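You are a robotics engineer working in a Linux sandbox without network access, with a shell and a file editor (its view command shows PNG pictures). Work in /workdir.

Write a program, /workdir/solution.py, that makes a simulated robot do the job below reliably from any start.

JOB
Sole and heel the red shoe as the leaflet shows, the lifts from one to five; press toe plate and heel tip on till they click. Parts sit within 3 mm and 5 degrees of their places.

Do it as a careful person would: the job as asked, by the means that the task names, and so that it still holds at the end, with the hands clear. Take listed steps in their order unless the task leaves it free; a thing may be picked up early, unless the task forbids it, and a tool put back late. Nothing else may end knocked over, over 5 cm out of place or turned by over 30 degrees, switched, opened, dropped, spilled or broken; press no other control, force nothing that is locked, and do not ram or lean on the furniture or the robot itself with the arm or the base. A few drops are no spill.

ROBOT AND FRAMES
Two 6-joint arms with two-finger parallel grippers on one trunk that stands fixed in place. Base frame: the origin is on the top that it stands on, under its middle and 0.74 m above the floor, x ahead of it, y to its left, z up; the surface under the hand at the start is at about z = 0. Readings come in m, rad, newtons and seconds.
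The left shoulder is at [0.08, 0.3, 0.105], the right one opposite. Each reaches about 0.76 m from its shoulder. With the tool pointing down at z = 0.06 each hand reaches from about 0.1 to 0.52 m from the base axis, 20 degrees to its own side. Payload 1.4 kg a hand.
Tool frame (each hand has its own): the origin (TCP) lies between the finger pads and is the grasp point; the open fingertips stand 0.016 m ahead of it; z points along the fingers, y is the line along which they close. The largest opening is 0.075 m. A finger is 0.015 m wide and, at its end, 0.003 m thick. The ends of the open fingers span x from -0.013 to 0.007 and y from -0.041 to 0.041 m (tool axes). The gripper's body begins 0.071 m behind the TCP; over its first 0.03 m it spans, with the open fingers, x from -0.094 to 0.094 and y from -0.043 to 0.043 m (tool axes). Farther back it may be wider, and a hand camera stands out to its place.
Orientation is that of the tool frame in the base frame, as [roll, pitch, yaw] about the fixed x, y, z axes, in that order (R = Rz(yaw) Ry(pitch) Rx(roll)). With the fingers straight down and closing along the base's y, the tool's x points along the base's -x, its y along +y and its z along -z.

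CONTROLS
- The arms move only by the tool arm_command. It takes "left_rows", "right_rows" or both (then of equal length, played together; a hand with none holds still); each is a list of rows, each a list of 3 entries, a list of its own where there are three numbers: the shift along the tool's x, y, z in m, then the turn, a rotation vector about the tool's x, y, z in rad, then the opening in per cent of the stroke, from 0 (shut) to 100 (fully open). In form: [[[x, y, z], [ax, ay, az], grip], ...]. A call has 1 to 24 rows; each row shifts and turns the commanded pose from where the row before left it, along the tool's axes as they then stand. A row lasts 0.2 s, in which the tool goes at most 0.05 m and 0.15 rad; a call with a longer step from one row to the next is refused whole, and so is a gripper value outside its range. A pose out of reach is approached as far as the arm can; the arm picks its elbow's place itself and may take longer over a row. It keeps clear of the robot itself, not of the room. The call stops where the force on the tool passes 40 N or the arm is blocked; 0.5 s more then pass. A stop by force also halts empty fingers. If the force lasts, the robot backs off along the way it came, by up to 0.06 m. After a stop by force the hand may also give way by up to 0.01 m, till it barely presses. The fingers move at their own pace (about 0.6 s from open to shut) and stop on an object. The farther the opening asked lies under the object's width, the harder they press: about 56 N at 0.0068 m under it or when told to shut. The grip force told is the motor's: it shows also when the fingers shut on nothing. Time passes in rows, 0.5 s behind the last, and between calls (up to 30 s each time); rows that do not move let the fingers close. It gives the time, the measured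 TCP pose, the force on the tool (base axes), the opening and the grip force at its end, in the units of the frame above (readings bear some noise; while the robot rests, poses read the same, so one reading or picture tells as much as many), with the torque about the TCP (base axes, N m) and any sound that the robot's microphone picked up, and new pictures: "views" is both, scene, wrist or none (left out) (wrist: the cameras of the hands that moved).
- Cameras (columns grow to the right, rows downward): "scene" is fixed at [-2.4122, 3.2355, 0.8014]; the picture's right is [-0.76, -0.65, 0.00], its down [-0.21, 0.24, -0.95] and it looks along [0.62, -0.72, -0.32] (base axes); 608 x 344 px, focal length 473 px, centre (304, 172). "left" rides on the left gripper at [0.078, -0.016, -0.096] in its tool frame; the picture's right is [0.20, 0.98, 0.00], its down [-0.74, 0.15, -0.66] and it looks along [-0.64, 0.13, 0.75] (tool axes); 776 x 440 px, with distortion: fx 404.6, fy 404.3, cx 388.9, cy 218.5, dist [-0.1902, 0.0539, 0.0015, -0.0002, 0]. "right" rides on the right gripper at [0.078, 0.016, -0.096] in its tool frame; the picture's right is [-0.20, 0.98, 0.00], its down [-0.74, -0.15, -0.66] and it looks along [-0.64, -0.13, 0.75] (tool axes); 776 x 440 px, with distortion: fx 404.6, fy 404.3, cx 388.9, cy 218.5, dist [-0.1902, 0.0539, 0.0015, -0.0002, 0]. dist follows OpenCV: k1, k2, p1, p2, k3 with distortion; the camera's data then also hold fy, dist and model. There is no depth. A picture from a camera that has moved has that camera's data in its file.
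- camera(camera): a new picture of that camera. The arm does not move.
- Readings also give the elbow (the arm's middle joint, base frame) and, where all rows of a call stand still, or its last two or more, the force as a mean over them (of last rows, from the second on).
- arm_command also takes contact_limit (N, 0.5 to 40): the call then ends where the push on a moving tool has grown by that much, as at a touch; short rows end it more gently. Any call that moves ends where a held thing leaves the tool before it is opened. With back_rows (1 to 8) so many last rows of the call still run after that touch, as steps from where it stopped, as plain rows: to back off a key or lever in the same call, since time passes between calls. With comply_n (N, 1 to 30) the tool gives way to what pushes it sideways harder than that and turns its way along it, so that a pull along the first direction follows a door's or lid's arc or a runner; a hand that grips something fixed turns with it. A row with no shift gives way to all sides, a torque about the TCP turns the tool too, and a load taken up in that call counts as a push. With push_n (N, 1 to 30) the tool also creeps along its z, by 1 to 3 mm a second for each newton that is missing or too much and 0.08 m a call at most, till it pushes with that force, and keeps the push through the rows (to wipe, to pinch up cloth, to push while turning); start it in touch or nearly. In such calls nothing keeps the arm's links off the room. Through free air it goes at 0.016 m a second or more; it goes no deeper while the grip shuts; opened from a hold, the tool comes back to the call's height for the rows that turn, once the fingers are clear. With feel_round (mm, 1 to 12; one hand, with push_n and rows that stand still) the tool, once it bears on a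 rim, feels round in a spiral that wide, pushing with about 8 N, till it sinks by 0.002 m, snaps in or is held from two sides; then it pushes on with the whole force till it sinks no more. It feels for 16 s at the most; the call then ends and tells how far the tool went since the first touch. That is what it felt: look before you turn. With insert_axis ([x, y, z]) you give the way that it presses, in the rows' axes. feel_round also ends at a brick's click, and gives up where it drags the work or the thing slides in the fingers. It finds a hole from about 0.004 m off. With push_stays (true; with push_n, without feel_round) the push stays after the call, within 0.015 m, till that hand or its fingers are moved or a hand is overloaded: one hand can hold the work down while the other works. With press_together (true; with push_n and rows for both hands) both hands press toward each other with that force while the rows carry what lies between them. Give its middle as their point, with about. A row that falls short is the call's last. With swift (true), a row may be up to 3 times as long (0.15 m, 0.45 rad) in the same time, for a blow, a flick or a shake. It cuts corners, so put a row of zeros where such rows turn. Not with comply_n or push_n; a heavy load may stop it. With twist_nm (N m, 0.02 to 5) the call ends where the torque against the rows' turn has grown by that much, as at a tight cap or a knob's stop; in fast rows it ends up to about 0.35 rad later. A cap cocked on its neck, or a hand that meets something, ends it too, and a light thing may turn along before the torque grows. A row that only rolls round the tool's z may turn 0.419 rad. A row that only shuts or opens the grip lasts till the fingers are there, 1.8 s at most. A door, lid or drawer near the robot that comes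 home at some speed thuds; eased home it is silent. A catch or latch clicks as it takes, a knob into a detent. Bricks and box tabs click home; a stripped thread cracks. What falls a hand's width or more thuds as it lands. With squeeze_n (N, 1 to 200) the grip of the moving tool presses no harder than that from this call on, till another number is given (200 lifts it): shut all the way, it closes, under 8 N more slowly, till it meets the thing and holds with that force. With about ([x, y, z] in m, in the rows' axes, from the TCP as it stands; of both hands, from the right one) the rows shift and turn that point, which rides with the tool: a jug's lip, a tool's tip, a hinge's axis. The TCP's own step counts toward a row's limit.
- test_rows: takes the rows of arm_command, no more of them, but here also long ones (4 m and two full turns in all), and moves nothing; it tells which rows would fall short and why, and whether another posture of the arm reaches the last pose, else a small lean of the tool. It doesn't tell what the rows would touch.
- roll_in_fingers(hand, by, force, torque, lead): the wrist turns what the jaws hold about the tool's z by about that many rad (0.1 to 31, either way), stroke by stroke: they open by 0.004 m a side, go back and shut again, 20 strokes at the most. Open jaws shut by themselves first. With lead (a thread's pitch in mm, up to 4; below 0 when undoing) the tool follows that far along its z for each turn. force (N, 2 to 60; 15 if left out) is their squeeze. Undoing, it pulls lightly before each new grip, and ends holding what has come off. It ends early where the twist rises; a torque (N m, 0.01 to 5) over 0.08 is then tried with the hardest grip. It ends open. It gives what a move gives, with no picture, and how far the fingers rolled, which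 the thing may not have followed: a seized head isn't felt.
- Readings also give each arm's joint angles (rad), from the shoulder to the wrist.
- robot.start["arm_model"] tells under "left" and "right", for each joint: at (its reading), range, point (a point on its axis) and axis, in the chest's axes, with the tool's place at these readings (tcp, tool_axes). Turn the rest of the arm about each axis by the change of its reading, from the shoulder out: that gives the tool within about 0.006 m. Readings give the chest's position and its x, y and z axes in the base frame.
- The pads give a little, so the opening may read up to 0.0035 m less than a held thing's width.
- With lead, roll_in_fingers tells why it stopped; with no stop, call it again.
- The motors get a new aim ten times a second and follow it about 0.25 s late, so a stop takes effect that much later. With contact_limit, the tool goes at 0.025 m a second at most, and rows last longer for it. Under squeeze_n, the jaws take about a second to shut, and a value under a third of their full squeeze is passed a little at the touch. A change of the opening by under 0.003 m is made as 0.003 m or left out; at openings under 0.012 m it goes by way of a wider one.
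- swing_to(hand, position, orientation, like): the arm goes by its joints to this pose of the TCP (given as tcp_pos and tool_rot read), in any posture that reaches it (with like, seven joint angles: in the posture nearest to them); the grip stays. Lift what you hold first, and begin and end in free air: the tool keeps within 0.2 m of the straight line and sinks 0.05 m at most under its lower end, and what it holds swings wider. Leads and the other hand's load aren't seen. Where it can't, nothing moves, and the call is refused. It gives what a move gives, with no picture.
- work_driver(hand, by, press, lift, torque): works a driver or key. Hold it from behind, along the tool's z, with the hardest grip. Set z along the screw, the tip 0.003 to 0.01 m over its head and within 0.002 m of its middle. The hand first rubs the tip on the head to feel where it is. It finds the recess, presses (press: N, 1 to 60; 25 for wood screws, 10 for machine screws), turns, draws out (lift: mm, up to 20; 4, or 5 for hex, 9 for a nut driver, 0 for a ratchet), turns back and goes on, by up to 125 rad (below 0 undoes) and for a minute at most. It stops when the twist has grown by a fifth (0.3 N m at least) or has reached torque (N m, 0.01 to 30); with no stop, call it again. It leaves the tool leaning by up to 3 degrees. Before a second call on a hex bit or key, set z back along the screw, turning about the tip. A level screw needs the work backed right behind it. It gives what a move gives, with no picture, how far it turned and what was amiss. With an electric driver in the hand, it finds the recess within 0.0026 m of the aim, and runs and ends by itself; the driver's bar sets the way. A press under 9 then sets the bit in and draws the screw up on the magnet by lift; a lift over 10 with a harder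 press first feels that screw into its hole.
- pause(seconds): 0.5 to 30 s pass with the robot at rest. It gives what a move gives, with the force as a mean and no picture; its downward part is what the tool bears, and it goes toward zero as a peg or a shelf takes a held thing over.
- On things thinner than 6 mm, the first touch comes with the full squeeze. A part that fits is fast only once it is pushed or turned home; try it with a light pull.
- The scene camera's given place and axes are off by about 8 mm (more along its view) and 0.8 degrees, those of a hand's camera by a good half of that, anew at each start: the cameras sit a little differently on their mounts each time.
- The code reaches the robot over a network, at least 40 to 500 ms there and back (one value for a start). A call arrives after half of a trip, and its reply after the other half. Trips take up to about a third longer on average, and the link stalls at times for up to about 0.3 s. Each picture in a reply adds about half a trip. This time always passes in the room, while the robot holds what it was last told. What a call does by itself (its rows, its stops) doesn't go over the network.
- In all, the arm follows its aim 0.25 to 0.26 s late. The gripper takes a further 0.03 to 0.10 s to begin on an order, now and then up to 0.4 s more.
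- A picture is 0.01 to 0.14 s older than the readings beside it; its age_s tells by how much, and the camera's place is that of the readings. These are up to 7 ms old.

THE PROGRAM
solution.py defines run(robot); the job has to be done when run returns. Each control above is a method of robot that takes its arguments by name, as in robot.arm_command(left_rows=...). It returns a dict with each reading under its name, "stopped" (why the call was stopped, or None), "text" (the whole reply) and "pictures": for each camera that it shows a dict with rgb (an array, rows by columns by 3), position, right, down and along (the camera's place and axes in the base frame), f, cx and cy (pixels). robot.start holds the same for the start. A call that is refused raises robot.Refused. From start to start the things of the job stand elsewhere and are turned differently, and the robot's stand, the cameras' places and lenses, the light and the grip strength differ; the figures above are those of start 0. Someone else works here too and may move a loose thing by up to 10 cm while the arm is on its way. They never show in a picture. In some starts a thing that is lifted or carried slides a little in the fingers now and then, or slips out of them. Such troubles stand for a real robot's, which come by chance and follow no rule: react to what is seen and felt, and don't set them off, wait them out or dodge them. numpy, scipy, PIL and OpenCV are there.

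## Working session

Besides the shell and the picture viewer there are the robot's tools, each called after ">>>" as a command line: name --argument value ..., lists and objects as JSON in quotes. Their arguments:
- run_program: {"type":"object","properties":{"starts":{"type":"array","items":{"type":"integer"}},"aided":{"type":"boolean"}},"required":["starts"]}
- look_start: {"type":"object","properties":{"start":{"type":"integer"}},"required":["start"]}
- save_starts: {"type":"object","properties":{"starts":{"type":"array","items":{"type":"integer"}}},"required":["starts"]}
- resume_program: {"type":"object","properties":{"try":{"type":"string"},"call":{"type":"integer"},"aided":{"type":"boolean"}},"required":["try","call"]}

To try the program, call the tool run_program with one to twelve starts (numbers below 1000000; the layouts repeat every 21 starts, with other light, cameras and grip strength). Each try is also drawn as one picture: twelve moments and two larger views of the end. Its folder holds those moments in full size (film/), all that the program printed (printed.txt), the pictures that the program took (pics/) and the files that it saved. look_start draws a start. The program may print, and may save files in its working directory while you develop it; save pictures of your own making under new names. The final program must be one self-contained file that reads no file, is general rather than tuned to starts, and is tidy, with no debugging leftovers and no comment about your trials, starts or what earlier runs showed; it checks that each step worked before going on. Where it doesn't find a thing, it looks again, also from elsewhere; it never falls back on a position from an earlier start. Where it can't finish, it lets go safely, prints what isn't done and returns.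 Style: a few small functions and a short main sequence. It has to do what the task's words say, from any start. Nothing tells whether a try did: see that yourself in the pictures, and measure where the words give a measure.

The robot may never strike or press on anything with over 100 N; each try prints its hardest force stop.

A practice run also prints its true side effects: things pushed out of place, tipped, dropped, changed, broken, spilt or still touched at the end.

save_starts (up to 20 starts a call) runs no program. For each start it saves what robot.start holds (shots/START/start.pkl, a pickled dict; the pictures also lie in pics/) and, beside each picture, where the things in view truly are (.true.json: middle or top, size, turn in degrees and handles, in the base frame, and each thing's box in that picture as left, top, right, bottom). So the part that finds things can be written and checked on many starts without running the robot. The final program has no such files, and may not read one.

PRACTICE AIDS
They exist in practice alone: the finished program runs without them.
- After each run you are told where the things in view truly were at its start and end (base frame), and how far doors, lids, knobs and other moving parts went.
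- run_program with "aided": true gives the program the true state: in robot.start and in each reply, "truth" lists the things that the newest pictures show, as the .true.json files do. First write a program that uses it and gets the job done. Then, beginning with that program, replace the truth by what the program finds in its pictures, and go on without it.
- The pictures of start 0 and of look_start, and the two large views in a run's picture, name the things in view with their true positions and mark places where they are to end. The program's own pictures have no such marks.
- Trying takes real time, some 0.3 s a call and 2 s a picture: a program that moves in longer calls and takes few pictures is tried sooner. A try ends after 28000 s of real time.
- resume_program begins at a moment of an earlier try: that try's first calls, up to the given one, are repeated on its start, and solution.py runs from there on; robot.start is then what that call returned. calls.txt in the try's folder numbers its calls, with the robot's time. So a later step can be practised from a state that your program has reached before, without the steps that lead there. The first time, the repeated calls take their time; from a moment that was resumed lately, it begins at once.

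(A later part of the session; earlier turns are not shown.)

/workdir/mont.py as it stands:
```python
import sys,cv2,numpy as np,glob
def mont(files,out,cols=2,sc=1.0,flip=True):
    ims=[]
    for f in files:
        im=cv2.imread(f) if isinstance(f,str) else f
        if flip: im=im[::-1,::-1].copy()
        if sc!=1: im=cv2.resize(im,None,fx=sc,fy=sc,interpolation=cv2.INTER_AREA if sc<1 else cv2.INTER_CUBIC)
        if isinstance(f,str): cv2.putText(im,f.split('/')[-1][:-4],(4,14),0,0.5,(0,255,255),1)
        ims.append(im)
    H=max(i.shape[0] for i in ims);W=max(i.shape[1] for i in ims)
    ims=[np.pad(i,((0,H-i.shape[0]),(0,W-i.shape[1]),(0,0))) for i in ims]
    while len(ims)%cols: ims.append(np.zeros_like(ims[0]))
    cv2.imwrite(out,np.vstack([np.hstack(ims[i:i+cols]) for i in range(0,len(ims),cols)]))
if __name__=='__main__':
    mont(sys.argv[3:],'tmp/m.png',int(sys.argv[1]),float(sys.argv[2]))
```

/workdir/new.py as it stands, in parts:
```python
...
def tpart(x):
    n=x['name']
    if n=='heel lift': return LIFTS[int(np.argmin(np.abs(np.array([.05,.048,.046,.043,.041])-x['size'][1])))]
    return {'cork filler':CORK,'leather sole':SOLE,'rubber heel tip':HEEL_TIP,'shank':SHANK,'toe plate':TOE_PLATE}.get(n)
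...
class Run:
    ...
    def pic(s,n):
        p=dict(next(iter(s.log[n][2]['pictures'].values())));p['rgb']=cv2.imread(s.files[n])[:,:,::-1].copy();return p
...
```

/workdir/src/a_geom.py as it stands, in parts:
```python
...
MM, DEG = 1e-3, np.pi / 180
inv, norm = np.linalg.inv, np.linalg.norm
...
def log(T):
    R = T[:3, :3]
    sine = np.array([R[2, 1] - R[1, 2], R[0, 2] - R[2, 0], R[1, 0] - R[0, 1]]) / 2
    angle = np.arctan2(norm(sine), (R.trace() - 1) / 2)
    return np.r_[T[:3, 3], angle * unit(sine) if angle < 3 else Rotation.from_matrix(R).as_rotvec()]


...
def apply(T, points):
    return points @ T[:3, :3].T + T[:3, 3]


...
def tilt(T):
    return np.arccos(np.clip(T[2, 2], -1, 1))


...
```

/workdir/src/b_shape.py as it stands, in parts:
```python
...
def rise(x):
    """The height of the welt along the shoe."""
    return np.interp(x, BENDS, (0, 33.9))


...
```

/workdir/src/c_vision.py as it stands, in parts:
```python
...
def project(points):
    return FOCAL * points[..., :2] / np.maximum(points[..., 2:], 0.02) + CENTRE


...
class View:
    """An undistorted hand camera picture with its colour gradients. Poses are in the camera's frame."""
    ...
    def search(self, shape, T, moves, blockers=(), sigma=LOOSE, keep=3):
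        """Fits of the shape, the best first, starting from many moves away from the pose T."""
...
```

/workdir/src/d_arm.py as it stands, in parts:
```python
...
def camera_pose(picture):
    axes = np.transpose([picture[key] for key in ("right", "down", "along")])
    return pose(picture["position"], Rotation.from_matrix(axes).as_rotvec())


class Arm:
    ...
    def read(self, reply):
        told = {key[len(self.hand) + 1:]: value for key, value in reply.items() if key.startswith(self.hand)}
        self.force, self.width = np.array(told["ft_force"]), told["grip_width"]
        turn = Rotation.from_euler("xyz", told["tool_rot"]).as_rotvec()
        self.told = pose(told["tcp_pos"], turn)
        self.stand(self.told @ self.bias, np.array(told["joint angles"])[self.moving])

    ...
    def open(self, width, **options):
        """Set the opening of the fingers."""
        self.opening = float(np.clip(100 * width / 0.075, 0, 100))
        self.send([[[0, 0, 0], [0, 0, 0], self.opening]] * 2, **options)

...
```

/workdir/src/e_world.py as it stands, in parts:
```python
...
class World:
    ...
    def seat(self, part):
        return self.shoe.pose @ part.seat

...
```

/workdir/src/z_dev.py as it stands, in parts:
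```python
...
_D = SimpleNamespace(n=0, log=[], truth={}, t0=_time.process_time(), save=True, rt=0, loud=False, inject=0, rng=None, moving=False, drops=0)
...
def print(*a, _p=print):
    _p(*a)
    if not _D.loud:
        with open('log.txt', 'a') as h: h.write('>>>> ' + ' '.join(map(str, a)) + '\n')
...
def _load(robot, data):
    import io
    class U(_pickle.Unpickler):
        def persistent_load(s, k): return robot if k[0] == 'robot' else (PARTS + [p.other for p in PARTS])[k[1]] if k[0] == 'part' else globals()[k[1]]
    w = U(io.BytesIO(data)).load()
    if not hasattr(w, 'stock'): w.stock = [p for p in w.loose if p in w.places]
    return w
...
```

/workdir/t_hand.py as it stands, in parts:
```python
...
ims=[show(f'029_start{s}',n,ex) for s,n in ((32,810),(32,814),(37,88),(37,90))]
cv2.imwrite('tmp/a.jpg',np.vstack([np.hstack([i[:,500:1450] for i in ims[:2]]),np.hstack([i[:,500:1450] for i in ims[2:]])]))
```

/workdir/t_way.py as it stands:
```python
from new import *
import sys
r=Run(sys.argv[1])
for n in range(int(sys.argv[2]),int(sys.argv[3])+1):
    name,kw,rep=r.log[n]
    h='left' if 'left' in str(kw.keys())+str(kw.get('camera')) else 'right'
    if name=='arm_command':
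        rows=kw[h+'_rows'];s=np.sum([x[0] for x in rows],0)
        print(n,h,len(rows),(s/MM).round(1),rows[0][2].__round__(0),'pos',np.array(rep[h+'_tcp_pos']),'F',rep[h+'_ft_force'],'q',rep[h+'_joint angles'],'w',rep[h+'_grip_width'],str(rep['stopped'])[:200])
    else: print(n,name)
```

```bash
cd /workdir && python t_way.py 030_start57 183 194 | cut -c1-250; python - <<'E'
from new import *
r=Run('030_start57')
for n,l in enumerate(r.log):
    if n>190:
        for x in l[2].get('truth') or []:
            if x['name']=='toe plate': print(n,x['centre'],x.get('tilt'),x['yaw'],l[1])
E
```

```text
183 camera
184 test_rows
185 test_rows
186 test_rows
187 test_rows
188 test_rows
189 test_rows
190 test_rows
191 test_rows
192 left 24 [ 177.4  -71.1 -145.9] 0.0 pos [0.311 0.261 0.19 ] F [-0.1, -0.6, -2.3] q [-0.033, -0.312, 0.0, 1.866, 1.339, 1.55, 1.742] w 0.0 stopped in row 6 (left hand): the held thing left the tool; the commanded pose is now the measured one
193 left 2 [0. 0. 0.] 100.0 pos [0.311 0.261 0.19 ] F [-0.3, 0.1, 0.2] q [-0.031, -0.312, 0.0, 1.868, 1.339, 1.548, 1.744] w 0.0748 None
194 right 2 [0. 0. 0.] 100.0 pos [ 0.264 -0.298  0.216] F [-1.6, 0.3, -1.5] q [0.01, -0.311, 0.0, 1.707, 1.426, 1.576, 0.009] w 0.075 None
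191 [0.258, 0.235, 0.041] 0 -82.0 {'left_rows': [[[0.14053377767731012, 0.12169359522896539, 0.007548468376641762], [-0.21897932283923977, -0.06253826036994042, 2.7492314279982013], 0.0], [[-0.0038186778384864412, -0.0016355325916707353, 0.039792651469996186], [-1.6411233372093246e-06, 2.0444439166220435e-05, 3.732579882869787e-07], 0.0]]}
192 [0.324, 0.228, 0.01] 167 89.0 {'left_rows': [[[0.002440755890707469, -0.01373276950793656, -0.0225036467163839], [0.043928228219266625, -0.000898750491656015, 0.002548933489846017], 0.0], [[0.002070677049575642, -0.012641211118607998, -0.02281005664158764], [0.04394790861910048, -0.0008953366985592028, 0.0021848910886485134], 0.0], [[0.0016915456602608347, -0.011542513897519313, -0.023058615227845344], [0.04396456136603703, -0.0008924514186224103, 0.0018206930612379387], 0.0], [[0.0013052551129854595, -0.010439259147656588, -0.023248675771850524], [0.043978185273659424, -0.0008900948574053638, 0.0014563653547003694], 0.0], [[0.0009137245536817717, -0.009334039339362499, -0.02337975684328414], [0.04398877937134059, -0.0008882671827998346, 0.0010919339253608426], 0.0], [[0.0005188914633383057, -0.008229452175936958, -0.023451543678533956], [0.04399634290430959, -0.000886968525018209, 0.000727424736934008], 0.0], [[0.011493969529003029, 0.0071064366153030245, -0.0004766804305420119], [-0.003000045171005718, 0.011341252764049174, 0.12601790814906877], 0.0], [[0.0116226850456492, 0.006178374389985808, -0.00048530092490681187], [-0.002066309211256107, 0.01150068623646047, 0.12602997534773194], 0.0], [[0.011678573313942231, 0.005239808448150751, -0.0004906272836383285], [-0.0011262015527843262, 0.011583780729609722, 0.12604197508210754], 0.0], [[0.01166078179717539, 0.00429645496691039, -0.0004926771613366493], [-0.00018592179380162114, 0.011590529377484617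, 0.1260539073980915], 0.0], [[0.011568906816419311, 0.003354099169093211, -0.0004914901020960927], [0.0007483693853458149, 0.01152142573251774, 0.12606577232100463], 0.0], [[0.011402999144748238, 0.0024185600826002185, -0.00048712715198340195], [0.0016705903879607013, 0.011377457566071522, 0.12607756985532964], 0.0], [[0.011163566838219008, 0.001495654843998051, -0.0004796703325779528], [0.0025747781303788655, 0.011160097462004291, 0.12608929998459512], 0.0], [[0.010851575265883873, 0.0005911627622772753, -0.0004692219797135244], [0.0034551264801820553, 0.010871290280903792, 0.1261009626713947], 0.0], [[0.01046844431785876, -0.0002892106380674303, -0.000455903952430059], [0.004306023456127704, 0.01051343759269852, 0.12611255785754666], 0.0], [[0.01001604278750401, -0.001139869373512084, -0.0004398567179646484], [0.005122086951909805, 0.010089379194792653, 0.1261240854643916], 0.0], [[0.00949667994104747, -0.0019553623357685688, -0.0004212383194006908], [0.005898198756620419, 0.009602371851437244, 0.1261355453932194], 0.0], [[0.008913094305303071, -0.002730417982755525, -0.00040022323333610554], [0.006629536656982341, 0.009056065407647905, 0.12614693752583525], 0.0], [[0.0082684397215127, -0.003459978167234916, -0.0003770011256137573], [0.00731160441997301, 0.008454476447521907, 0.12615826172524217], 0.0], [[0.0075662687305896315, -0.004139230887467926, -0.0003517755137965872], [0.007940259469278501, 0.007801959682144673, 0.12616951783645564], 0.0], [[0.006810513372083216, -0.004763641749006495, -0.00032476234563733053], [0.00851173808499477, 0.007103177266355855, 0.12618070568742312], 0.0], [[0.0060054634959186, -0.005328983932842313, -0.00029618850331170066], [0.009022677973025427, 0.00636306625633812, 0.12619182509006038], 0.0], [[0.005155742702263627, -0.0058313664726176995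, -0.0002662902436115777], [0.00947013806859706, 0.005586804431268946, 0.12620287584138434], 0.0], [[0.004266282040653019, -0.006267260652327439, -0.00023531158469344837], [0.009851615457093859, 0.004779774712024701, 0.12621385772474275], 0.0]], 'views': 'none'}
193 [0.324, 0.227, 0.01] 146 89.0 {'left_rows': [[[0, 0, 0], [0, 0, 0], 100.0], [[0, 0, 0], [0, 0, 0], 100.0]], 'views': 'none'}
194 [0.324, 0.227, 0.01] 146 89.0 {'right_rows': [[[0, 0, 0], [0, 0, 0], 100.0], [[0, 0, 0], [0, 0, 0], 100.0]], 'views': 'none'}
195 [0.324, 0.227, 0.01] 146 89.0 {'left_rows': [[[-0.00043510720890993504, -0.007552853795312675, -0.0238296635912134], [0.043538894189920345, -0.006226082079617648, 0.0006539469704633093], 100.0], [[0.005538051470840022, 0.006300206096946481, 0.0017780861118389946], [-0.00945893062750133, 0.004544470253403817, 0.12111699567301203], 100.0], [[0.005625324362915157, 0.00572674542424545, 0.0017409733678233341], [-0.008933398339654982, 0.005225283255570481, 0.12119242402423558], 100.0], [[0.005655465157689443, 0.005145432089862068, 0.001706346473333148], [-0.008365010506982474, 0.0058484682821865275, 0.12126595633876702], 100.0], [[0.005627800955589846, 0.004561969944588684, 0.0016742725941941566], [-0.007759852766060917, 0.006412147297454973, 0.12133758776743736], 100.0], [[0.005542232139262193, 0.003982118767910714, 0.0016447915380399525], [-0.0071239678852529085, 0.006915066566627307, 0.12140731360089028], 100.0], [[0.005399236693926224, 0.0034116363202915667, 0.0016179170938767085], [-0.006463293263456912, 0.0073565701753450395, 0.12147512927029652], 100.0], [[0.0051998686449113984, 0.0028562201052061142, 0.0015936386280424042], [-0.005783603221576716, 0.007736567430251318, 0.12154103034837208], 100.0], [[0.004945750598521592, 0.0023214494397686414, 0.0015719229046257943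], [-0.005090456672463559, 0.008055494828302612, 0.1216050125506654], 100.0], [[0.004639060433395348, 0.0018127284327432575, 0.0015527160962358066], [-0.0043891506660482535, 0.008314273336932606, 0.12166707173709365], 100.0], [[0.004282512250486148, 0.0013352304624392533, 0.0015359459493614336], [-0.0036846802123840085, 0.008514261771061406, 0.12172720391370191], 100.0], [[0.0038793317499707936, 0.0008938447344706869, 0.0015215240673808472], [-0.0029817046876314665, 0.008657207085454586, 0.12178540523461191], 100.0], [[0.0034332262622007725, 0.0004931254807016006, 0.001509348273663308], [-0.0022845210279657936, 0.008745192421835572, 0.12184167200413766], 100.0], [[0.002718456726723384, 0.002964845479851083, 0.025729841274614126], [-0.06029093535490731, 0.0786112662352024, 0.001366087685836713], 100.0], [[0.0033842145347882657, 0.003179653226780127, 0.02523395021937322], [-0.06028374266951339, 0.07860031659786106, 0.0021106541897616266], 100.0]], 'views': 'none'}
196 [0.324, 0.227, 0.01] 146 89.0 {'camera': 'left'}
197 [0.324, 0.227, 0.01] 146 89.0 {'left_rows': [[[-0.0014589962266825518, -0.0014325853106401665, -0.016963649550433918], [0.040488678017651256, -0.0521686626609102, -0.0013697975378156144], 100.0], [[-0.0004468579092369307, 0.007471665142981698, 1.1871825281728476e-05], [-0.001010480465592193, -0.00046157222937241293, 0.1252021874418923], 100.0], [[-0.00018453759443604056, 0.007461750697978081, 1.0270969804382357e-05], [-0.0010648340368340115, -0.00032051021191301804, 0.12520226799380677], 100.0], [[7.347141912478206e-05, 0.007417149782497606, 8.4468574296781e-06], [-0.0010996384174056242, -0.00017332710587468546, 0.12520235170248364], 100.0], [[0.0003226143581918084, 0.007338829989232409, 6.519697563822646e-06], [-0.0011142370386934785, -2.2717385244660828e-05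, 0.12520243866878925], 100.0], [[0.0005585167653664458, 0.007228352755414447, 4.611497876449988e-06], [-0.0011083427614699487, 0.00012855934518149663, 0.1252025290009171], 100.0], [[0.0007770613499441248, 0.007087842658508203, 2.843834646548693e-06], [-0.0010820434379466269, 0.00027772874244416125, 0.12520262281241432], 100.0], [[0.0009744598847608033, 0.006919946844669067, 1.3356291669042175e-06], [-0.001035800634250092, 0.0004220524280301676, 0.12520272022010998], 100.0], [[0.004672095583240582, -0.0009551990463793625, 0.015839734563636687], [0.015710507361386843, 0.06421392154954872, 0.0017644239556915886], 100.0]], 'views': 'none'}
198 [0.324, 0.227, 0.01] 146 89.0 {'camera': 'left'}
199 [0.324, 0.227, 0.01] 146 89.0 {'left_rows': [[[0.0006657216667138866, 0.0033059566085961167, 2.2318873803106598e-05], [0.0004090584409756611, 0.0005630897546494224, -0.12832618622169242], 100.0], [[-0.00014153427845503552, 0.003441285972063002, 4.346522972961675e-05], [0.0003444817962806896, 0.0006078031582830182, -0.12832619881709414], 100.0], [[-0.000965025359798255, 0.003503306335149614, 6.499215163893735e-05], [0.00027525096057382274, 0.0006453756695591304, -0.12832620557906724], 100.0], [[-0.0017980522772554353, 0.0034901756956551844, 8.691651924194743e-05], [0.00020213901207954878, 0.0006753387532475901, -0.12832620649846418], 100.0], [[-0.0026337139892233796, 0.003400668128792139, 0.00010925143662471326], [0.00012596494474033604, 0.0006973061493202112, -0.12832620157005686], 100.0]], 'views': 'none'}
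200 [0.324, 0.227, 0.01] 146 89.0 {'camera': 'left'}
201 [0.324, 0.227, 0.01] 146 89.0 {'left_rows': [[[0.02200190256432588, -0.007065168031995972, -0.002478310970379441], [0.0006168766958619917, -0.0003838171847421623, 0.04090225948824191], 100.0], [[0.02177494635897187, -0.005980201375428873, -0.0008299418667752079], [0.0005652328261620602, -0.0003380335392845682, 0.04090223543875699], 100.0], [[0.021409483718139694, -0.0049246656488473595, 0.0007934308041416815], [0.0005129427802002603, -0.00029304423766980084, 0.0409021149849782], 100.0], [[0.020909316028305674, -0.0039067496487908415, 0.002381811138879142], [0.00046001562951622125, -0.00024885653686642587, 0.04090189812446624], 100.0]], 'views': 'none'}
202 [0.324, 0.227, 0.01] 146 89.0 {'camera': 'left'}
203 [0.324, 0.227, 0.01] 146 89.0 {'left_rows': [[[-0.015892888931990035, -0.0028345767626516416, -0.015037390812061485], [0.014951437950089913, -0.06424666551818128, -0.0016212366865906132], 100.0], [[-0.017520803727439888, -0.014271616562537226, 0.001636064113792357], [0.008614373436873015, -0.02927117850955266, 0.07785502107333139], 100.0], [[-0.017434867397301684, -0.015619096558749268, 0.0026059510284834053], [0.010454061082656743, -0.029093444957139687, 0.07766240859184478], 100.0], [[-0.01728670395517984, -0.016966768835086743, 0.003579235179124965], [0.01229049833550213, -0.02894109298600201, 0.07741116645947489], 100.0], [[-0.017076230229060907, -0.01831315567497055, 0.004549564915931267], [0.014121756115053513, -0.02881412534856038, 0.07710148747429729], 100.0], [[0.0008411478735057543, 0.0006485076924949151, 0.019382789337187886], [-0.01046749747504362, 0.036138325585298, 0.0010233253975622054], 100.0]], 'views': 'none'}
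204 [0.324, 0.227, 0.01] 146 89.0 {'camera': 'left'}
205 [0.324, 0.227, 0.01] 146 89.0 {'left_rows': [[[-0.00047847147398250023, -0.0005149204125188822, -0.019188671687160208], [0.011176507235192803, -0.0364202584938917, -0.0010750863676467436], 100.0], [[0.006909857743936126, 0.02495603198568208, -0.0019495560832340497], [-0.01982099770040831, 0.014496181950978078, -0.11276892891400628], 100.0], [[0.006916466794926968, 0.023959544085374818, -0.001747651639647102], [-0.018328271639375997, 0.01463305470445804, -0.11301231199876106], 100.0], [[0.006922490321559588, 0.022964165570391215, -0.0015471610317862455], [-0.016833477429376395, 0.014780765789788573, -0.11323351826575517], 100.0], [[0.006927929766624125, 0.021970227742250936, -0.0013483438401671322], [-0.01533698648210259, 0.014939302838939886, -0.11343250313880278], 100.0], [[0.0069327911170495304, 0.020978061722480346, -0.0011514573847611898], [-0.013839170443331049, 0.01510864871908155, -0.11360922653264435], 100.0], [[0.006937084841425745, 0.01998799841106047, -0.000956756394966965], [-0.012340401088051121, 0.015288781533725216, -0.11376365286107178], 100.0], [[0.006940825817805474, 0.01900036844269748, -0.0007644926828718757], [-0.010841050215570417, 0.01547967462551949, -0.11389575104414436], 100.0], [[0.006944033251933879, 0.01801550214076264, -0.0005749148202104509], [-0.009341489544638279, 0.01568129658071286, -0.11400549451449028], 100.0], [[0.015588862366570755, 0.00318806927577317, 0.014248019651545221], [-0.016574173182124514, 0.06416590884071714, 0.0018438184948566844], 100.0]], 'views': 'none'}
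206 [0.324, 0.227, 0.01] 146 89.0 {'camera': 'left'}
207 [0.324, 0.227, 0.01] 146 89.0 {'left_rows': [[[0.0, 0.0, 1.3877787807814457e-17], [-1.4351101283413353e-22, -5.342923403238922e-23, 1.7049398465238047e-21], 100.0], [[0.0030828987798388607, -0.015856809270558825, -0.0006078377552019426], [0.00040957485632741746, -0.0030133850988082428, 0.11836691542551618], 100.0], [[0.003041006910500299, -0.0159291191595764, -0.0005983295041392944], [0.00034399445935136323, -0.002955446862657944, 0.118368395362762], 100.0], [[0.0029987097739442303, -0.01600142663386092, -0.0005887506279022708], [0.0002787810862973528, -0.002897127143383261, 0.11836981753710572], 100.0], [[0.002956006706556019, -0.016073729329958875, -0.0005791009311203466], [0.00021393649992467535, -0.002838427725770047, 0.1183711819474046], 100.0], [[0.0029128970589017977, -0.01614602487834438, -0.0005693802194198794], [0.00014946245507755395, -0.0027793504020036303, 0.11837248859257028], 100.0], [[0.0028693801957704046, -0.01621831090350867, -0.0005595882994280377], [8.53606986522221e-05, -0.0027198969716369452, 0.11837373747156911], 100.0], [[0.0028254554962180156, -0.01629058502404418, -0.0005497249787741604], [2.1632969570540048e-05, -0.002660069241553032, 0.1183749285834218], 100.0], [[0.0027811223536082647, -0.016362844852731706, -0.0005397900660946697], [-4.171900125226177e-05, -0.0025998690259346285, 0.11837606192720489], 100.0], [[0.0027363801756550565, -0.016435087996628794, -0.0005297833710349309], [-0.00010469349093344534, -0.002539298146228123, 0.11837713750204837], 100.0], [[0.0026912283844634857, -0.016507312057156498, -0.0005197047042536651], [-0.00016728878465501308, -0.002478358431110649, 0.1183781553071381], 100.0], [[0.0026456664165707307, -0.016579514630186448, -0.0005095538774241848], [-0.00022950317568959798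, -0.0024170517164536663, 0.1183791153417149], 100.0], [[-2.42861286636753e-17, 0.0, 0.0], [-5.64142157928633e-23, -3.753184146289049e-23, 1.6729613378266793e-21], 100.0]], 'views': 'none'}
208 [0.324, 0.227, 0.01] 146 89.0 {'camera': 'left'}
209 [0.324, 0.227, 0.01] 146 89.0 {'left_rows': [[[-0.013054493661471758, -0.0020387718214321393, -0.015250392563658066], [0.012081301155086318, -0.06557062559203664, -0.0009999928852998843], 100.0], [[-0.009688505181361575, 0.01762035653161695, -0.0009496381050966562], [-0.006888545116005038, 7.397612946863674e-05, -0.11012306991575695], 100.0], [[-0.009776493713290473, 0.018492814327051743, -0.0006831264864033404], [-0.006963750879921844, 0.00017954286350199293, -0.11011879644321075], 100.0], [[-0.009856664299970036, 0.01937204356494887, -0.0004133191615946219], [-0.0070388458900082, 0.000285179956333003, -0.11011437780056198], 100.0], [[-0.009928903261759783, 0.020257252579662877, -0.00014043698029506113], [-0.0071138300511698425, 0.000390887110514259, -0.1101098140013985], 100.0], [[-0.009993105251939721, 0.02114764433481625, 0.00013529483500140937], [-0.00718870326881458, 0.0004966640284935728, -0.11010510505963522], 100.0], [[-0.010049173359850866, 0.022042417166770356, 0.0004136468939080207], [-0.007263465448850802, 0.0006025104126148478, -0.11010025098951398], 100.0], [[-0.010097019205252189, 0.022940765532004193, 0.0006943858483771659], [-0.007338116497688537, 0.0007084259651218255, -0.11009525180560364], 100.0], [[-0.010136563023814604, 0.02384188075770699, 0.0009772746079934058], [-0.007412656322239398, 0.0008144103881560966, -0.11009010752279992], 100.0], [[-0.010167733743661589, 0.02474495179487657, 0.0012620725601241722], [-0.00748708482991689, 0.00092046338375997, -0.11008481815632454], 100.0], [[-0.010190469052885454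, 0.025649165973221366, 0.0015485357947278566], [-0.007561401928635662, 0.0010265846538778003, -0.11007938372172685], 100.0], [[-0.01020471545798296, 0.02655370975715657, 0.0018364173336016393], [-0.007635607526813582, 0.001132773900355037, -0.11007380423488239], 100.0], [[-0.007229170312215205, -0.00037554695637725954, 0.019515900941298223], [-0.014248384804976833, 0.06376412241859179, 0.0017850669959677615], 100.0]], 'views': 'none'}
< truncated lines 32-70 >
...2417101071969202], 100.0], [[-0.0068229889886551875, -0.005744250597896253, 0.02114258097232831], [-0.048197360566535216, 0.04368865469291053, 0.0015961302438712844], 100.0]], 'views': 'none'}
275 [0.324, 0.227, 0.01] 146 89.0 {'camera': 'right'}
276 [0.324, 0.227, 0.01] 146 89.0 {'right_rows': [[[0.001295047364248611, 0.00040353682523669443, -0.015063621117087797], [0.021719344409983576, 0.02195367621366043, -8.683590699703361e-05], 100.0], [[0.0021223304310798163, 0.0006740352172815434, -0.015298896010258911], [0.02172117087070794, 0.02195190257772977, -7.791400272055357e-05], 100.0], [[0.012917925266511157, -0.007721302123917417, -0.01341365491617627], [0.035175449644359286, 0.016213652309838168, 0.11427838662331809], 100.0], [[0.01242098591882456, -0.008184370341350389, -0.013064998966608787], [0.03547834633830765, 0.014757260035113687, 0.11450911036876497], 100.0], [[0.011904115177538406, -0.008620299337555315, -0.012709906717739], [0.0357362044783769, 0.013326314677730277, 0.11472090692763924], 100.0], [[0.011369342079656009, -0.00902764512817783, -0.01234922844135422], [0.035953590696365334, 0.01192046899946126, 0.11491370188515361], 100.0], [[0.01081887518143844, -0.009405147321505103, -0.011983821315364629], [0.036134814263352015, 0.010538880332752068, 0.11508742769515418], 100.0], [[0.010255082705293968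, -0.009751754822192316, -0.011614548661789709], [0.03628388082616523, 0.00918024516969441, 0.1152420237055936], 100.0], [[0.009680469101164962, -0.010066649152632556, -0.011242279261651417], [0.03640444980231382, 0.007842837777004891, 0.11537743618161453], 100.0], [[0.00909764832281712, -0.010349264915298362, -0.010867886736908222], [0.03649979576984663, 0.0065245524854449875, 0.1154936183262066], 100.0], [[0.008509314180335847, -0.01059930695787592, -0.010492248988753533], [0.036572774156471706, 0.00522294927476455, 0.11559053029842467], 100.0], [[0.007918208186062814, -0.010816763849026745, -0.010116247680901885], [0.03662579149796451, 0.003935302250674461, 0.1156681392291374], 100.0], [[0.007327085361318875, -0.01100191732557948, -0.009740767755894886], [0.036660780499610066, 0.0026586505888753363, 0.115726419234282], 100.0], [[0.0067386785146933414, -0.011155347431078766, -0.009366696972016919], [0.03667918009650801, 0.0013898515027909591, 0.11576535142560883], 100.0], [[0.006155661538681523, -0.011277933130110884, -0.008994925448084529], [0.03668192066921883, 0.00012563477664678325, 0.11578492391888935], 100.0], [[0.0, 0.0, 0.0], [-2.92868378253075e-25, -1.9844164714726083e-24, -2.5776844602634236e-25], 100.0]], 'views': 'none'}
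277 [0.324, 0.227, 0.01] 146 89.0 {'left_rows': [[[-5.551115123125783e-17, -8.326672684688674e-17, 1.3877787807814457e-17], [1.3176576507420866e-22, 2.4297937002491826e-22, 4.7522066542915624e-23], 100.0], [[-0.016520260529932385, -0.006471061206675455, 0.010708679219376516], [-0.003241805617499891, 0.0461286829394768, -0.09453935837862779], 100.0], [[-0.016056242354608286, -0.008344257718275433, 0.012182115787708322], [-0.008375427158921391, 0.045454131946493594, -0.09430896315223007], 100.0], [[-0.015301680762812131, -0.010131915246523945, 0.013670807562002313], [-0.013404588384921548, 0.044211697972413054, -0.09409695871096965], 100.0], [[-0.01427360480422113, -0.011784410665444042, 0.015169773416849844], [-0.018266014758579793, 0.042416199100614914, -0.0939035447340285], 100.0], [[-0.012997577554759276, -0.013255515697699342, 0.016673782352621888], [-0.0228984814060775, 0.04008961688611009, -0.09372888061622255], 100.0], [[-0.011507022520098387, -0.01450384963461649, 0.018177379437112756], [-0.027243641947053514, 0.03726081192613611, -0.09357308510626512], 100.0], [[-0.009842304758661435, -0.015494199305059228, 0.01967491551066186], [-0.031246817149549817, 0.03396514111340218, -0.09343623603161046], 100.0], [[1.1102230246251565e-16, 0.0, -2.7755575615628914e-17], [-6.838164422271739e-24, 1.1476167158534435e-23, 2.26462811939796e-22], 100.0]], 'views': 'none'}
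278 [0.324, 0.227, 0.01] 146 89.0 {'camera': 'left'}
279 [0.324, 0.227, 0.01] 146 89.0 {'left_rows': [[[0.0, 0.0, 2.7755575615628914e-17], [1.738333813264586e-24, -5.271730480040828e-24, -5.821502156312451e-22], 100.0], [[0.0014218214666708029, 0.02868123777175388, -0.007007273752649229], [-0.001772952920677951, 0.0009806127624048932, -0.07322527925724595], 100.0], [[0.002515815255153653, 0.02797433348793335, -0.0051398637290530624], [-0.0018054658089937416, 0.0010291455751346948, -0.07322321785800791], 100.0], [[0.0035226229366118744, 0.0271537497113416, -0.003234696489203326], [-0.0018389708318950688, 0.0010771739057037905, -0.07322108351239737], 100.0], [[0.004436113846914613, 0.026223129852517874, -0.0013059427465785256], [-0.0018734614924881747, 0.001124683975319491, -0.0732188762231146], 100.0], [[0.0052507662838479074, 0.02518684332963239, 0.0006320724340353745], [-0.001908931126932303, 0.001171662082226018, -0.07321659599298726], 100.0], [[0.005961694546360197, 0.024049964556605546, 0.0025649769384784027], [-0.0019453729053149542, 0.0012180946035936261, -0.07321424282497423], 100.0], [[0.0065646718162628015, 0.022818246978967366, 0.0044784590954492776], [-0.001982779832545364, 0.0012639679973936026, -0.0732118167221614], 100.0], [[0.007056148810408891, 0.021498092277607794, 0.006358374554695262], [-0.0020211447492681097, 0.0013092688042683838, -0.07320931768776605], 100.0], [[0.00743326815912565, 0.020096514896731144, 0.008190851752598427], [-0.0020604603327995605, 0.0013539836493921826, -0.07320674572513267], 100.0], [[5.551115123125783e-17, -2.7755575615628914e-17, 0.0], [-6.739656135892206e-23, -1.679871279373126e-23, -6.361197467400469e-23], 100.0]], 'views': 'none'}
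280 [0.324, 0.227, 0.01] 146 89.0 {'camera': 'left'}
281 [0.324, 0.227, 0.01] 146 89.0 {'left_rows': [[[-0.012411574811442505, -0.019972971420754937, -0.004333079576996385], [0.0003612787022688863, 0.0007941558025840849, 0.0438359494068594], 100.0], [[-0.0125293942388508, -0.02086994631195943, -0.001961907413863706], [0.00032284351450424895, 0.0007789984013032265, 0.04383554818701476], 100.0], [[-0.012500941584410952, -0.021607802012564736, 0.00047056541103068783], [0.00028408107121019263, 0.0007649849469482339, 0.04383506607399096], 100.0], [[-0.01232261758630937, -0.022183470253762494, 0.0029417380895308542], [0.0002450149349682549, 0.0007521212363858786, 0.04383450306327801], 100.0]], 'views': 'none'}
282 [0.324, 0.227, 0.01] 146 89.0 {'camera': 'left'}
283 [0.324, 0.227, 0.01] 146 89.0 {'left_rows': [[[0.0, 0.0, 0.0], [-3.1643964514729338e-24, -1.864688198215018e-24, 1.71216651321377e-24], 100.0], [[0.007492645146836174, -0.0020194894223913296, -0.009074899519381563], [0.025812024617178814, -0.02306324452743501, 0.11432651983059235], 100.0], [[0.006995840676809972, -0.00253553389409919, -0.009014991378833437], [0.024901690280442527, -0.024081890861017145, 0.11441834369154816], 100.0], [[0.0064558326938009, -0.0030070827101891795, -0.00895576120114129], [0.023979533581124392, -0.02510171191422555, 0.1144671310594792], 100.0], [[0.005877741746900256, -0.0034299733830050194, -0.008897142435952285], [0.023038648890269284, -0.026127371371446894, 0.1144729463560319], 100.0], [[0.0052671151992935705, -0.003800646549970532, -0.008839122807326572], [0.022071242723539126, -0.02716228659249168, 0.11443590385916212], 100.0], [[0.004629854102872533, -0.004116191124880635, -0.008781748921774787], [0.021068808081855055, -0.028208506864272526, 0.11435616756657119], 100.0], [[0.003972135264561971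, -0.004374380575722037, -0.008725129858986824], [0.020022313703348463, -0.029266613837688256, 0.11423395099971231], 100.0], [[0.003300329582319461, -0.004573699820592275, -0.008669439680415295], [0.01892240553191618, -0.030335645878240877, 0.11406951694871907], 100.0], [[0.0026209177808110273, -0.004713362364567569, -0.008614918805636335], [0.01775961751355352, -0.03141304774008452, 0.1138631771586339], 100.0], [[0.0019404047126481694, -0.004793317436547512, -0.008561874221867827], [0.016524588674607963, -0.03249464663301382, 0.11361529195741689], 100.0], [[0.0, 0.0, -1.3877787807814457e-17], [6.662237700926234e-22, 5.840230287952567e-22, -2.17571475380233e-22], 100.0]], 'views': 'none'}
284 [0.324, 0.227, 0.01] 146 89.0 {'right_rows': [[[0.00023876143985185339, -0.00045707604143097047, -0.0008217022959784159], [0.0028184338229176654, 0.0015617207961542909, 1.9631942992566207e-05], 100.0], [[0.0003111215915920784, 0.015027421745044789, 0.005740643101473625], [-0.03680972458040345, 0.0029948335916137945, -0.12247326963045384], 100.0], [[-0.0004775992119827599, 0.015106288628849773, 0.0059819835069139515], [-0.03678755010421569, 0.0020102884582127987, -0.12248124061951556], 100.0], [[-0.0012722273570041631, 0.01514653008257627, 0.00622362430465076], [-0.03676309477983738, 0.0010345557943435802, -0.12247644938370923], 100.0], [[-0.002070254520430692, 0.015147762539650556, 0.00646526289965757], [-0.03673709914415478, 6.500049897368483e-05, -0.12245887364650261], 100.0], [[-0.0028691521581740154, 0.015109798533903374, 0.0067065965155065355], [-0.03671000322281002, -0.0009010573360249644, -0.12242849388225421], 100.0], [[-0.0036663886895196285, 0.01503264724250647, 0.006947321646303989], [-0.036681944472856755, -0.0018663167148256195, -0.12238529332304954], 100.0], [[-0.004459446620512009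, 0.014916513453485047, 0.007187133514691191], [-0.03665275770072448, -0.0028334699766437137, -0.12232925796485833], 100.0], [[-0.005245839460177093, 0.014761794972438014, 0.007425725541403444], [-0.0366219769520653, -0.003805177128590689, -0.12226037657302094], 100.0], [[-0.006023128285523791, 0.014569078496612542, 0.0076627888318163695], [-0.03658883935990705, -0.004784040415484933, -0.12217864068706248], 100.0], [[-0.006788937814514366, 0.014339133997785636, 0.007898011684786127], [-0.03655229092746562, -0.005772579268312575, -0.12208404462484074], 100.0], [[-0.0075409718507454745, 0.014072907668326029, 0.008131079128976065], [-0.036510994212024646, -0.006773205770908951, -0.12197658548603305], 100.0], [[-0.008277027969234498, 0.0137715134972963, 0.008361672491681904], [-0.03646333786651602, -0.007788200781657151, -0.12185626315496217], 100.0], [[-0.008995011319574649, 0.013436223555353649, 0.008589469004985029], [-0.03640744798590211, -0.008819690843524918, -0.12172308030277218], 100.0], [[-0.009692947430615342, 0.013068457078433432, 0.008814141453853536], [-0.03634120119616477, -0.009869626011641729, -0.12157704238895174], 100.0], [[-0.010368993909781576, 0.012669768450652291, 0.009035357870557426], [-0.036262239414749174, -0.0109397587228806, -0.12141815766221116], 100.0], [[-0.0110214509400174, 0.012241834196451085, 0.009252781279507766], [-0.03616798620270029, -0.012031623826533618, -0.12124643716072527], 100.0], [[-0.002829192254127061, 0.007845448360907684, 0.013247467884814318], [-0.03016172901422104, -0.018514003234791764, -0.02042970542178227], 100.0], [[-0.002183101844950977, 0.008081952559192696, 0.0131359441949436], [-0.03051003297274559, -0.018050064408022676, -0.020172180240886604], 100.0]], 'views': 'none'}
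285 [0.324, 0.227, 0.01] 146 89.0 {'camera': 'right'}
286 [0.324, 0.227, 0.01] 146 89.0 {'right_rows': [[[0.002067655495754883, -0.0075881534719403065, -0.013421582311323454], [0.03130718469248213, 0.017249257360067046, 0.019983487351486588], 100.0], [[0.002704823459672212, -0.007353555253861319, -0.013531164487327163], [0.030974505027032407, 0.01772904956397915, 0.02025947904208507], 100.0], [[0.011442841416290012, -0.009530064566004443, -0.006732229769564835], [0.017157681120570246, 0.05842961023269829, 0.09073005940610522], 100.0], [[0.01126238553892793, -0.009887005677074637, -0.006392655414446197], [0.017144048120742182, 0.05801589140407456, 0.08983632082597338], 100.0], [[0.011066536180164607, -0.010253541938937155, -0.006024274812027081], [0.017133493175570426, 0.057687343789957414, 0.08880216366828612], 100.0], [[0.010852064065648453, -0.010628121193344081, -0.005626703998017096], [0.01714080074569071, 0.0574355574517597, 0.08762693298476484], 100.0], [[0.01061587293454061, -0.011008645973218795, -0.005199674191368603], [0.017179480643330348, 0.057250260948842654, 0.08631084342108654], 100.0], [[0.0011117758511739045, 0.0009529930332767556, 0.019731122132028406], [-0.03466693549279018, 0.046366217075283836, 0.00041419990381662606], 100.0]], 'views': 'none'}
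301 [0.324, 0.227, 0.01] 146 89.0 {'camera': 'right'}
302 [0.324, 0.227, 0.01] 146 89.0 {'right_rows': [[[0.016553614549196842, 0.017471972102194977, -0.004825866466001222], [-0.000952321502988295, -5.1372044544416565e-05, -0.017253471315907324], 100.0], [[0.016918868229101797, 0.017135527974219245, -0.002617888635382176], [-0.0009474959795585646, -3.842584750205827e-05, -0.01725355055330906], 100.0], [[0.017116788448856272, 0.01668257836537601, -0.0004135033445582248], [-0.000942631884157814, -2.5494873652060882e-05, -0.017253621562406774], 100.0], [[0.01714570355393226, 0.016117646854514278, 0.0017687472662879233], [-0.0009377292513418186, -1.257922027563202e-05, -0.017253684343040233], 100.0], [[0.01700537536661756, 0.015446207348193963, 0.003910513915092825], [-0.000932788115905398, 3.210154153039401e-07, -0.017253738895056533], 100.0]], 'views': 'none'}
```

```bash
cd /workdir && cat > t_see.py <<'E'
from new import *
import sys
# t_see.py run name first last : crops around the true place of a part in each picture
r=Run(sys.argv[1]);ims=[];name=sys.argv[2];last=None
for n in range(int(sys.argv[3]),min(len(r.log),int(sys.argv[4]))):
    l=r.log[n]
    for x in l[2].get('truth') or []:
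        if tpart(x) and tpart(x).name==name: last=x
    if l[0]=='camera' and last and any(tpart(x) and tpart(x).name==name for x in l[2].get('truth') or []):
        p=r.pic(n);X=apply(inv(camera_pose(p)),np.array(last['centre']));u,v=project(X).astype(int)
        if not(0<u<960 and 0<v<540): continue
        im=cv2.copyMakeBorder(View(p).rgb.astype(np.uint8)[:,:,::-1],100,100,100,100,0)[v:v+200,u:u+200][::-1,::-1]
        im=cv2.resize(im,None,fx=1.5,fy=1.5,interpolation=cv2.INTER_CUBIC);cv2.putText(im,f"{n} {l[1]['camera'][0]} {norm(X):.2f}",(4,16),0,.55,(0,255,255),2);ims.append(im)
ims=ims[:18];ims+=[0*ims[0]]*(-len(ims)%6)
cv2.imwrite('tmp/a.jpg',np.vstack([np.hstack(ims[i:i+6]) for i in range(0,len(ims),6)]));print(last['centre'],last['tilt'])
E
python t_see.py 030_start57 "toe plate" 194 320; grep -h "grip.*tilt" runs/030_*/log.txt | grep -v "\[ *-*0\.[0-9]* *-*0\." | cut -c1-200
```

```text
[0.324, 0.227, 0.01] 146
[182 205s]   grip left tilt 15 [-11.   1.   0.   0.   0. 180.] (np.float64(0.06568750000000001), False) at [285.5 268.4  20.   -0.    0.4 -94.1]
[202 247s]   grip left tilt 15 [-11.   1.   0.   0.   0. 180.] (np.float64(0.06568750000000001), False) at [228.4 276.2  21.5  -0.3   0.2 -99.5]
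[168 218s]   grip left tilt 5 [-11.   1.   0.   0.   0. 180.] (np.float64(0.06568750000000001), False) at [254.3 237.   19.8  -0.1   0.2 -83. ]
```

View /workdir/tmp/a.jpg

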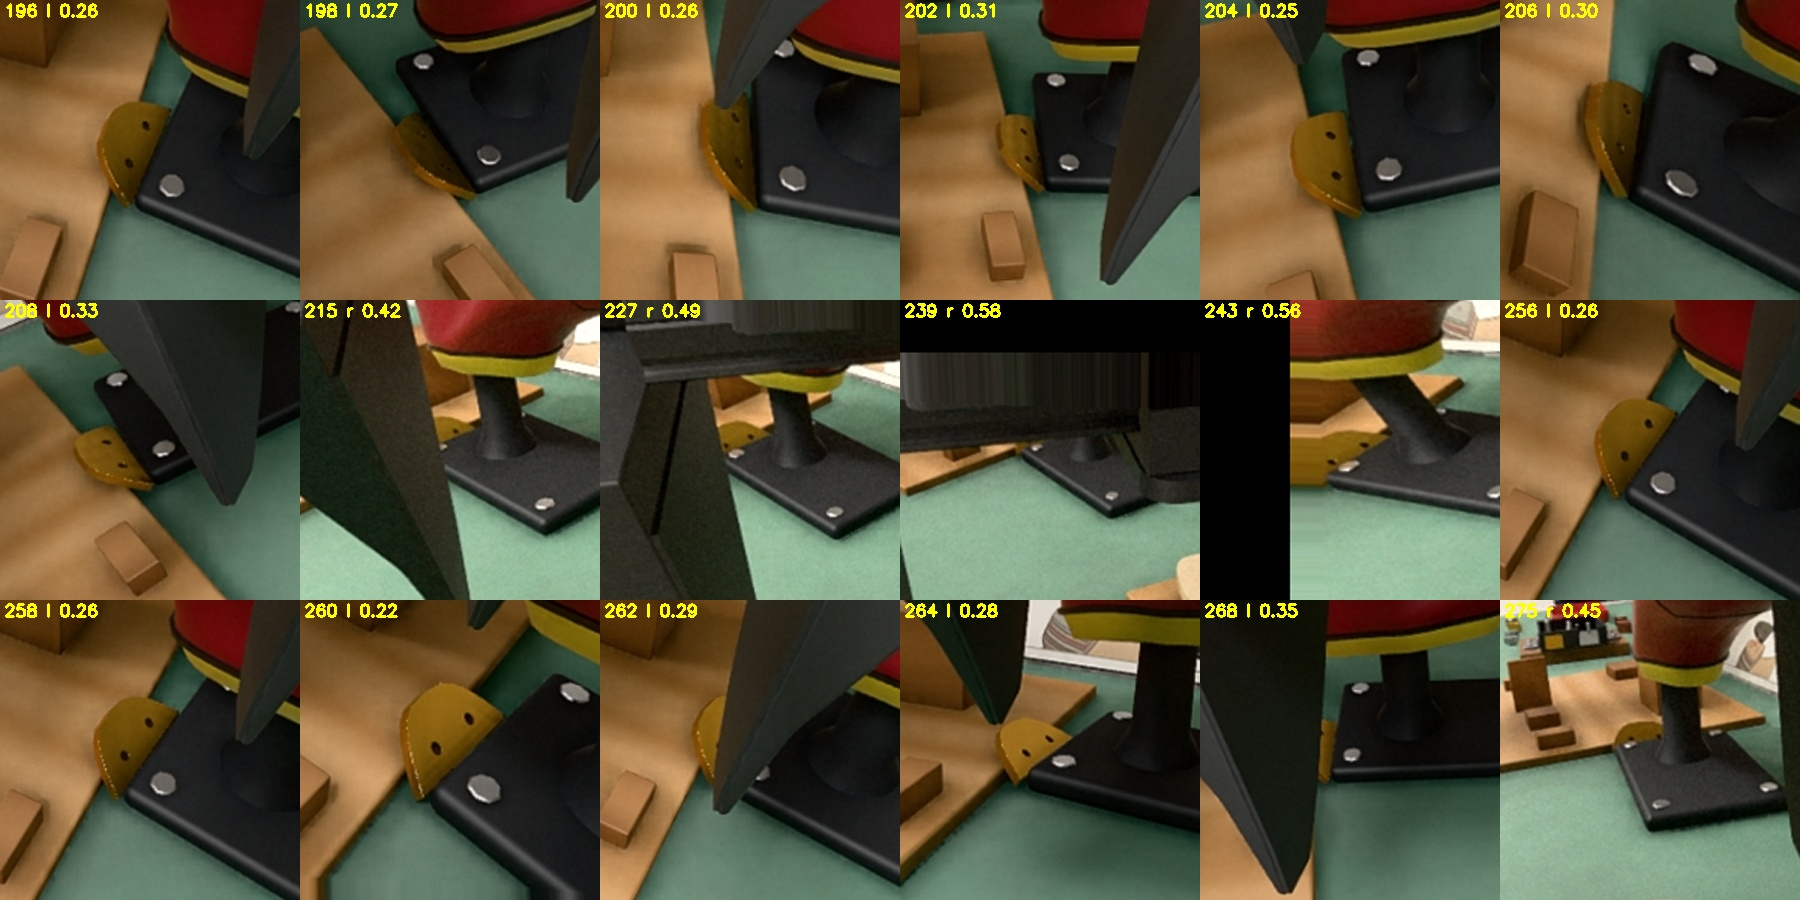

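```bash
cd /workdir && cat > t_tips.py <<'E'
from new import *
exec(open('src/z_dev.py').read())
_D.save=False
import re
class R:
    def test_rows(s,**k): return {'text':''}
for run in ['030_start%d'%k for k in (39,40,53,57,58,59)]:
    fs=sorted((int(re.search(r'state_(\d+)_',f).group(1)),f) for f in glob.glob(f'runs/{run}/state_*insert*'))
    for n,f in fs[:2]:
        w=_load(R(),open(f,'rb').read());a=w.left;p=a.held;h=a.width/2/MM
        tips=np.array([(x,y,16) for x in (7,-3.8) for y in (-h-2.8,h+2.8)])*MM
        P=apply(p.seat@inv(a.grasp),tips)/MM
        print(run,n,p.name,'x',P[:,0].round(1),'over underside',(P[:,2]-rise(P[:,0])+3.8).round(1),'lean',round(180-tilt(inv(a.grasp))/DEG))
E
OMP_NUM_THREADS=1 python t_tips.py; awk '/lower shank/,/inspected/' runs/030_start40/log.txt | cut -c1-170;  awk '/lower shank/,/inspected/' runs/030_start57/log.txt | cut -c1-170
```

```text
030_start39 73 shank x [65.6 65.6 55.3 55.3] over underside [1.7 1.7 3.3 3.3] lean 18
030_start39 117 cork filler x [182.1 128.  182.1 128. ] over underside [1.  1.  3.8 3.8] lean 15
030_start40 57 shank x [66.7 66.8 56.3 56.3] over underside [1.3 1.3 3.5 3.5] lean 15
030_start40 135 cork filler x [182.2 128.1 182.  127.9] over underside [1.  0.9 3.8 3.7] lean 15
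030_start53 53 shank x [66.9 67.  57.  57.1] over underside [0.8 0.8 1.  1. ] lean 24
030_start53 95 cork filler x [182.1 128.1 182.2 128.2] over underside [1.3 1.4 4.6 4.7] lean 18
030_start57 49 shank x [67.  67.1 57.  57. ] over underside [0.5 0.5 1.3 1.3] lean 21
030_start57 109 cork filler x [182.  128.  182.1 128.1] over underside [1.2 1.3 3.9 4.1] lean 15
030_start58 49 shank x [66.5 66.6 56.4 56.5] over underside [1.1 1.1 2.  2. ] lean 21
030_start58 99 cork filler x [182.1 128.1 182.1 128.1] over underside [0.5 0.5 3.4 3.3] lean 15
030_start59 49 shank x [66.7 66.6 56.4 56.4] over underside [0.7 0.6 2.2 2.2] lean 18
[65 90s] lower shank
[67 93s]   look l shoe:0.93/0.3 loc [ 0.  -0.3 -0. ] F [ 2.2 -0.3  2.3]  seat [ 0.3 -0.1  5.7 -0.7  0.1  0. ] T[0.7 0.6 6.4] yaw 0 tilt 1
[69 95s]   look l shoe:0.93/0.2 loc [ 0.  -0.2  0. ] F [ 3.4 -0.2  1.4]  seat [ 0.3  0.3  4.4  0.  -0.1  0. ] T[0.7 0.6 4.4] yaw 0 tilt 0
[71 96s]   look l shoe:0.94/0.2 loc [ 0.  -0.2  0. ] F [ 1.5  0.2 -0.1]  seat [ 0.4  0.3  4.7  0.1 -0.1 -0. ] T[0.7 0.6 5.4] yaw 0 tilt 0
[73 98s]   look l shoe:0.94/0.2 loc [-0.3 -0.3 -0.3] F [1.8 1.3 6.6]  seat [ 0.8  0.1  4.3  0.2 -0.6 -0. ] T[0.7 0.6 4.4] yaw 0 tilt 1
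[75 100s]   look l shoe:0.94/0.3 loc [-0.1 -0.1 -0.1] F [-3.4  1.8 -1.4]  seat [ 0.6  0.2  6.   0.2 -0.1 -0.2] T[ 0.7 -0.4  6.4] yaw 0 tilt 0
[77 101s]   look l shoe:0.93/0.2 loc [-0.2 -0.1 -0.1] F [-2.7  2.1 -2.1]  seat [ 0.7  0.4  5.9  0.2  0.1 -0. ] T[0.7 0.6 6.4] yaw 0 tilt 0
[79 103s]   look l shoe:0.94/0.2 loc [0.2 0.1 0.2] F [-2.1 -0.3 -2.4]  seat [0.1 0.6 5.9 0.  0.1 0.2] T[0.7 0.6 6.4] yaw 0 tilt 0
[81 104s]   look l shoe:0.93/0.2 loc [0.2 0.1 0.2] F [ 0.7 -1.1 -1.5]  seat [0.1 0.5 5.9 0.  0.1 0.2] T[0.7 0.6 6.4] yaw 0 tilt 0
[83 106s]   look l shoe:0.92/0.3 loc [-0.2 -0.4 -0.3] F [2.5 0.3 6.8]  seat [ 0.4 -0.8  3.9 -0.  -0.8  0.2] T[ 0.7 -0.4  4.4] yaw 0 tilt 1
[85 107s]   look l shoe:0.93/0.3 loc [-0.1 -0.1 -0.1] F [-2.3  0.7 -3. ]  seat [ 0.4 -0.3  4.6  0.  -0.1 -0.1] T[ 0.7 -0.4  4.4] yaw 0 tilt 0
[87 109s]   look l shoe:0.93/0.3 loc [-0.1 -0.1 -0.1] F [-3.   0.8 -1.9]  seat [ 0.4 -0.   5.8  0.1 -0.1 -0.1] T[ 0.7 -0.4  6.4] yaw 0 tilt 0
[89 111s]   look l shoe:0.92/0.3 loc [-0.3 -0.4 -0.4] F [2.1 2.9 9.7]  seat [ 0.5 -0.6  4.  -0.  -0.3  0. ] T[ 0.7 -0.4  4.4] yaw 0 tilt 0
[89 111s]    lower -> None
[89 111s] let_go left
[92 116s] inspect shank
[93 116s]     check 0.92/0.9 False [ 0.2 -0.3  0.   0.  -0.  -0.2]
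[93 116s]   inspected shank True [ 0.2 -0.3  0.   0.  -0.  -0.2] [-0.3 -0.4  0.4] yaw 0 tilt 0
[69 100s] lower shank
[71 103s]   held 0.79/0.6 moved [ 0.4 -0.4 -1.5 -0.1  1.  -0.3] w 0.0146
[71 103s]   look l shoe:0.88/0.3 toepl:0.80/0.3 loc [ 0.1 -0.1  0.1] F [3.7 0.6 4.1]  seat [ 0.7 -0.8  5.1 -0.   1.   0.1] T[-0.3 -0.4  4.4] yaw 0 tilt 1
[73 104s]   look l shoe:0.87/0.3 toepl:0.74/0.3 loc [0.2 0.1 0.1] F [-1.  -1.6  1.4]  seat [ 0.2 -0.1  5.2 -0.2 -0.1 -0.5] T[-0.3 -0.4  4.4] yaw 0 tilt 0
[75 106s]   look l shoe:0.88/0.3 toepl:0.72/0.3 loc [ 0.1 -0.1  0.2] F [2.7 0.2 1. ]  seat [ 0.4  0.1  5.4 -0.1 -0.1 -0.2] T[-0.3 -0.4  4.4] yaw 0 tilt 0
[77 108s]   look l shoe:0.89/0.3 loc [-0.2 -0.3 -0.3] F [1.7 0.6 7. ]  seat [ 0.9 -0.5  4.6 -0.  -0.7 -0.1] T[-0.3 -0.4  4.4] yaw 0 tilt 0
[79 110s]   look l shoe:0.89/0.3 toepl:0.75/0.3 loc [0.1 0.  0.2] F [-4.3  0.3 -2.9]  seat [ 0.4  0.2  5.6  0.1 -0.2 -0.2] T[-0.3 -0.4  4.4] yaw 0 tilt 0
[81 111s]   look l shoe:0.89/0.3 toepl:0.73/0.3 loc [0.3 0.1 0.3] F [ 4.6 -1.4  1.4]  seat [ 0.2 -0.1  5.8  0.3 -0.1 -0. ] T[-0.3 -0.4  5.4] yaw 0 tilt 1
[83 113s]   look l shoe:0.88/0.3 loc [-0.1 -0.3 -0.2] F [0.5 2.2 4.7]  seat [ 0.9 -0.9  4.6  0.3 -0.6  0.1] T[-0.3 -0.4  4.4] yaw 0 tilt 1
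[85 115s]   look l shoe:0.87/0.3 toepl:0.78/0.3 loc [-0.1  0.1 -0.2] F [-4.2  1.4 -2. ]  seat [ 0.8 -0.5  4.9  0.1 -0.1  0.1] T[-0.3 -0.4  4.4] yaw 0 tilt 0
[87 116s]   look l shoe:0.90/0.3 toepl:0.79/0.3 loc [0.2 0.2 0.2] F [-4.4 -0.7 -2.3]  seat [ 0.4 -0.3  4.8 -0.2  0.2  0.2] T[-0.3 -0.4  4.4] yaw 0 tilt 1
[89 118s]   look l shoe:0.88/0.3 toepl:0.77/0.3 loc [ 0.1  0.  -0. ] F [-1.   1.3  6.4]  seat [ 0.6 -0.4  4.6 -0.3 -0.   0.1] T[-0.3 -0.4  4.4] yaw 0 tilt 0
[89 118s]    lower -> None
[89 118s] let_go left
[92 123s] inspect shank
[93 123s]     check 0.93/0.9 False [-0.  -0.3  0.1 -0.  -0.1  0. ]
[93 123s]   inspected shank True [-0.  -0.3  0.1 -0.  -0.1  0. ] [-0.3 -0.4  0.4] yaw 0 tilt 0
```

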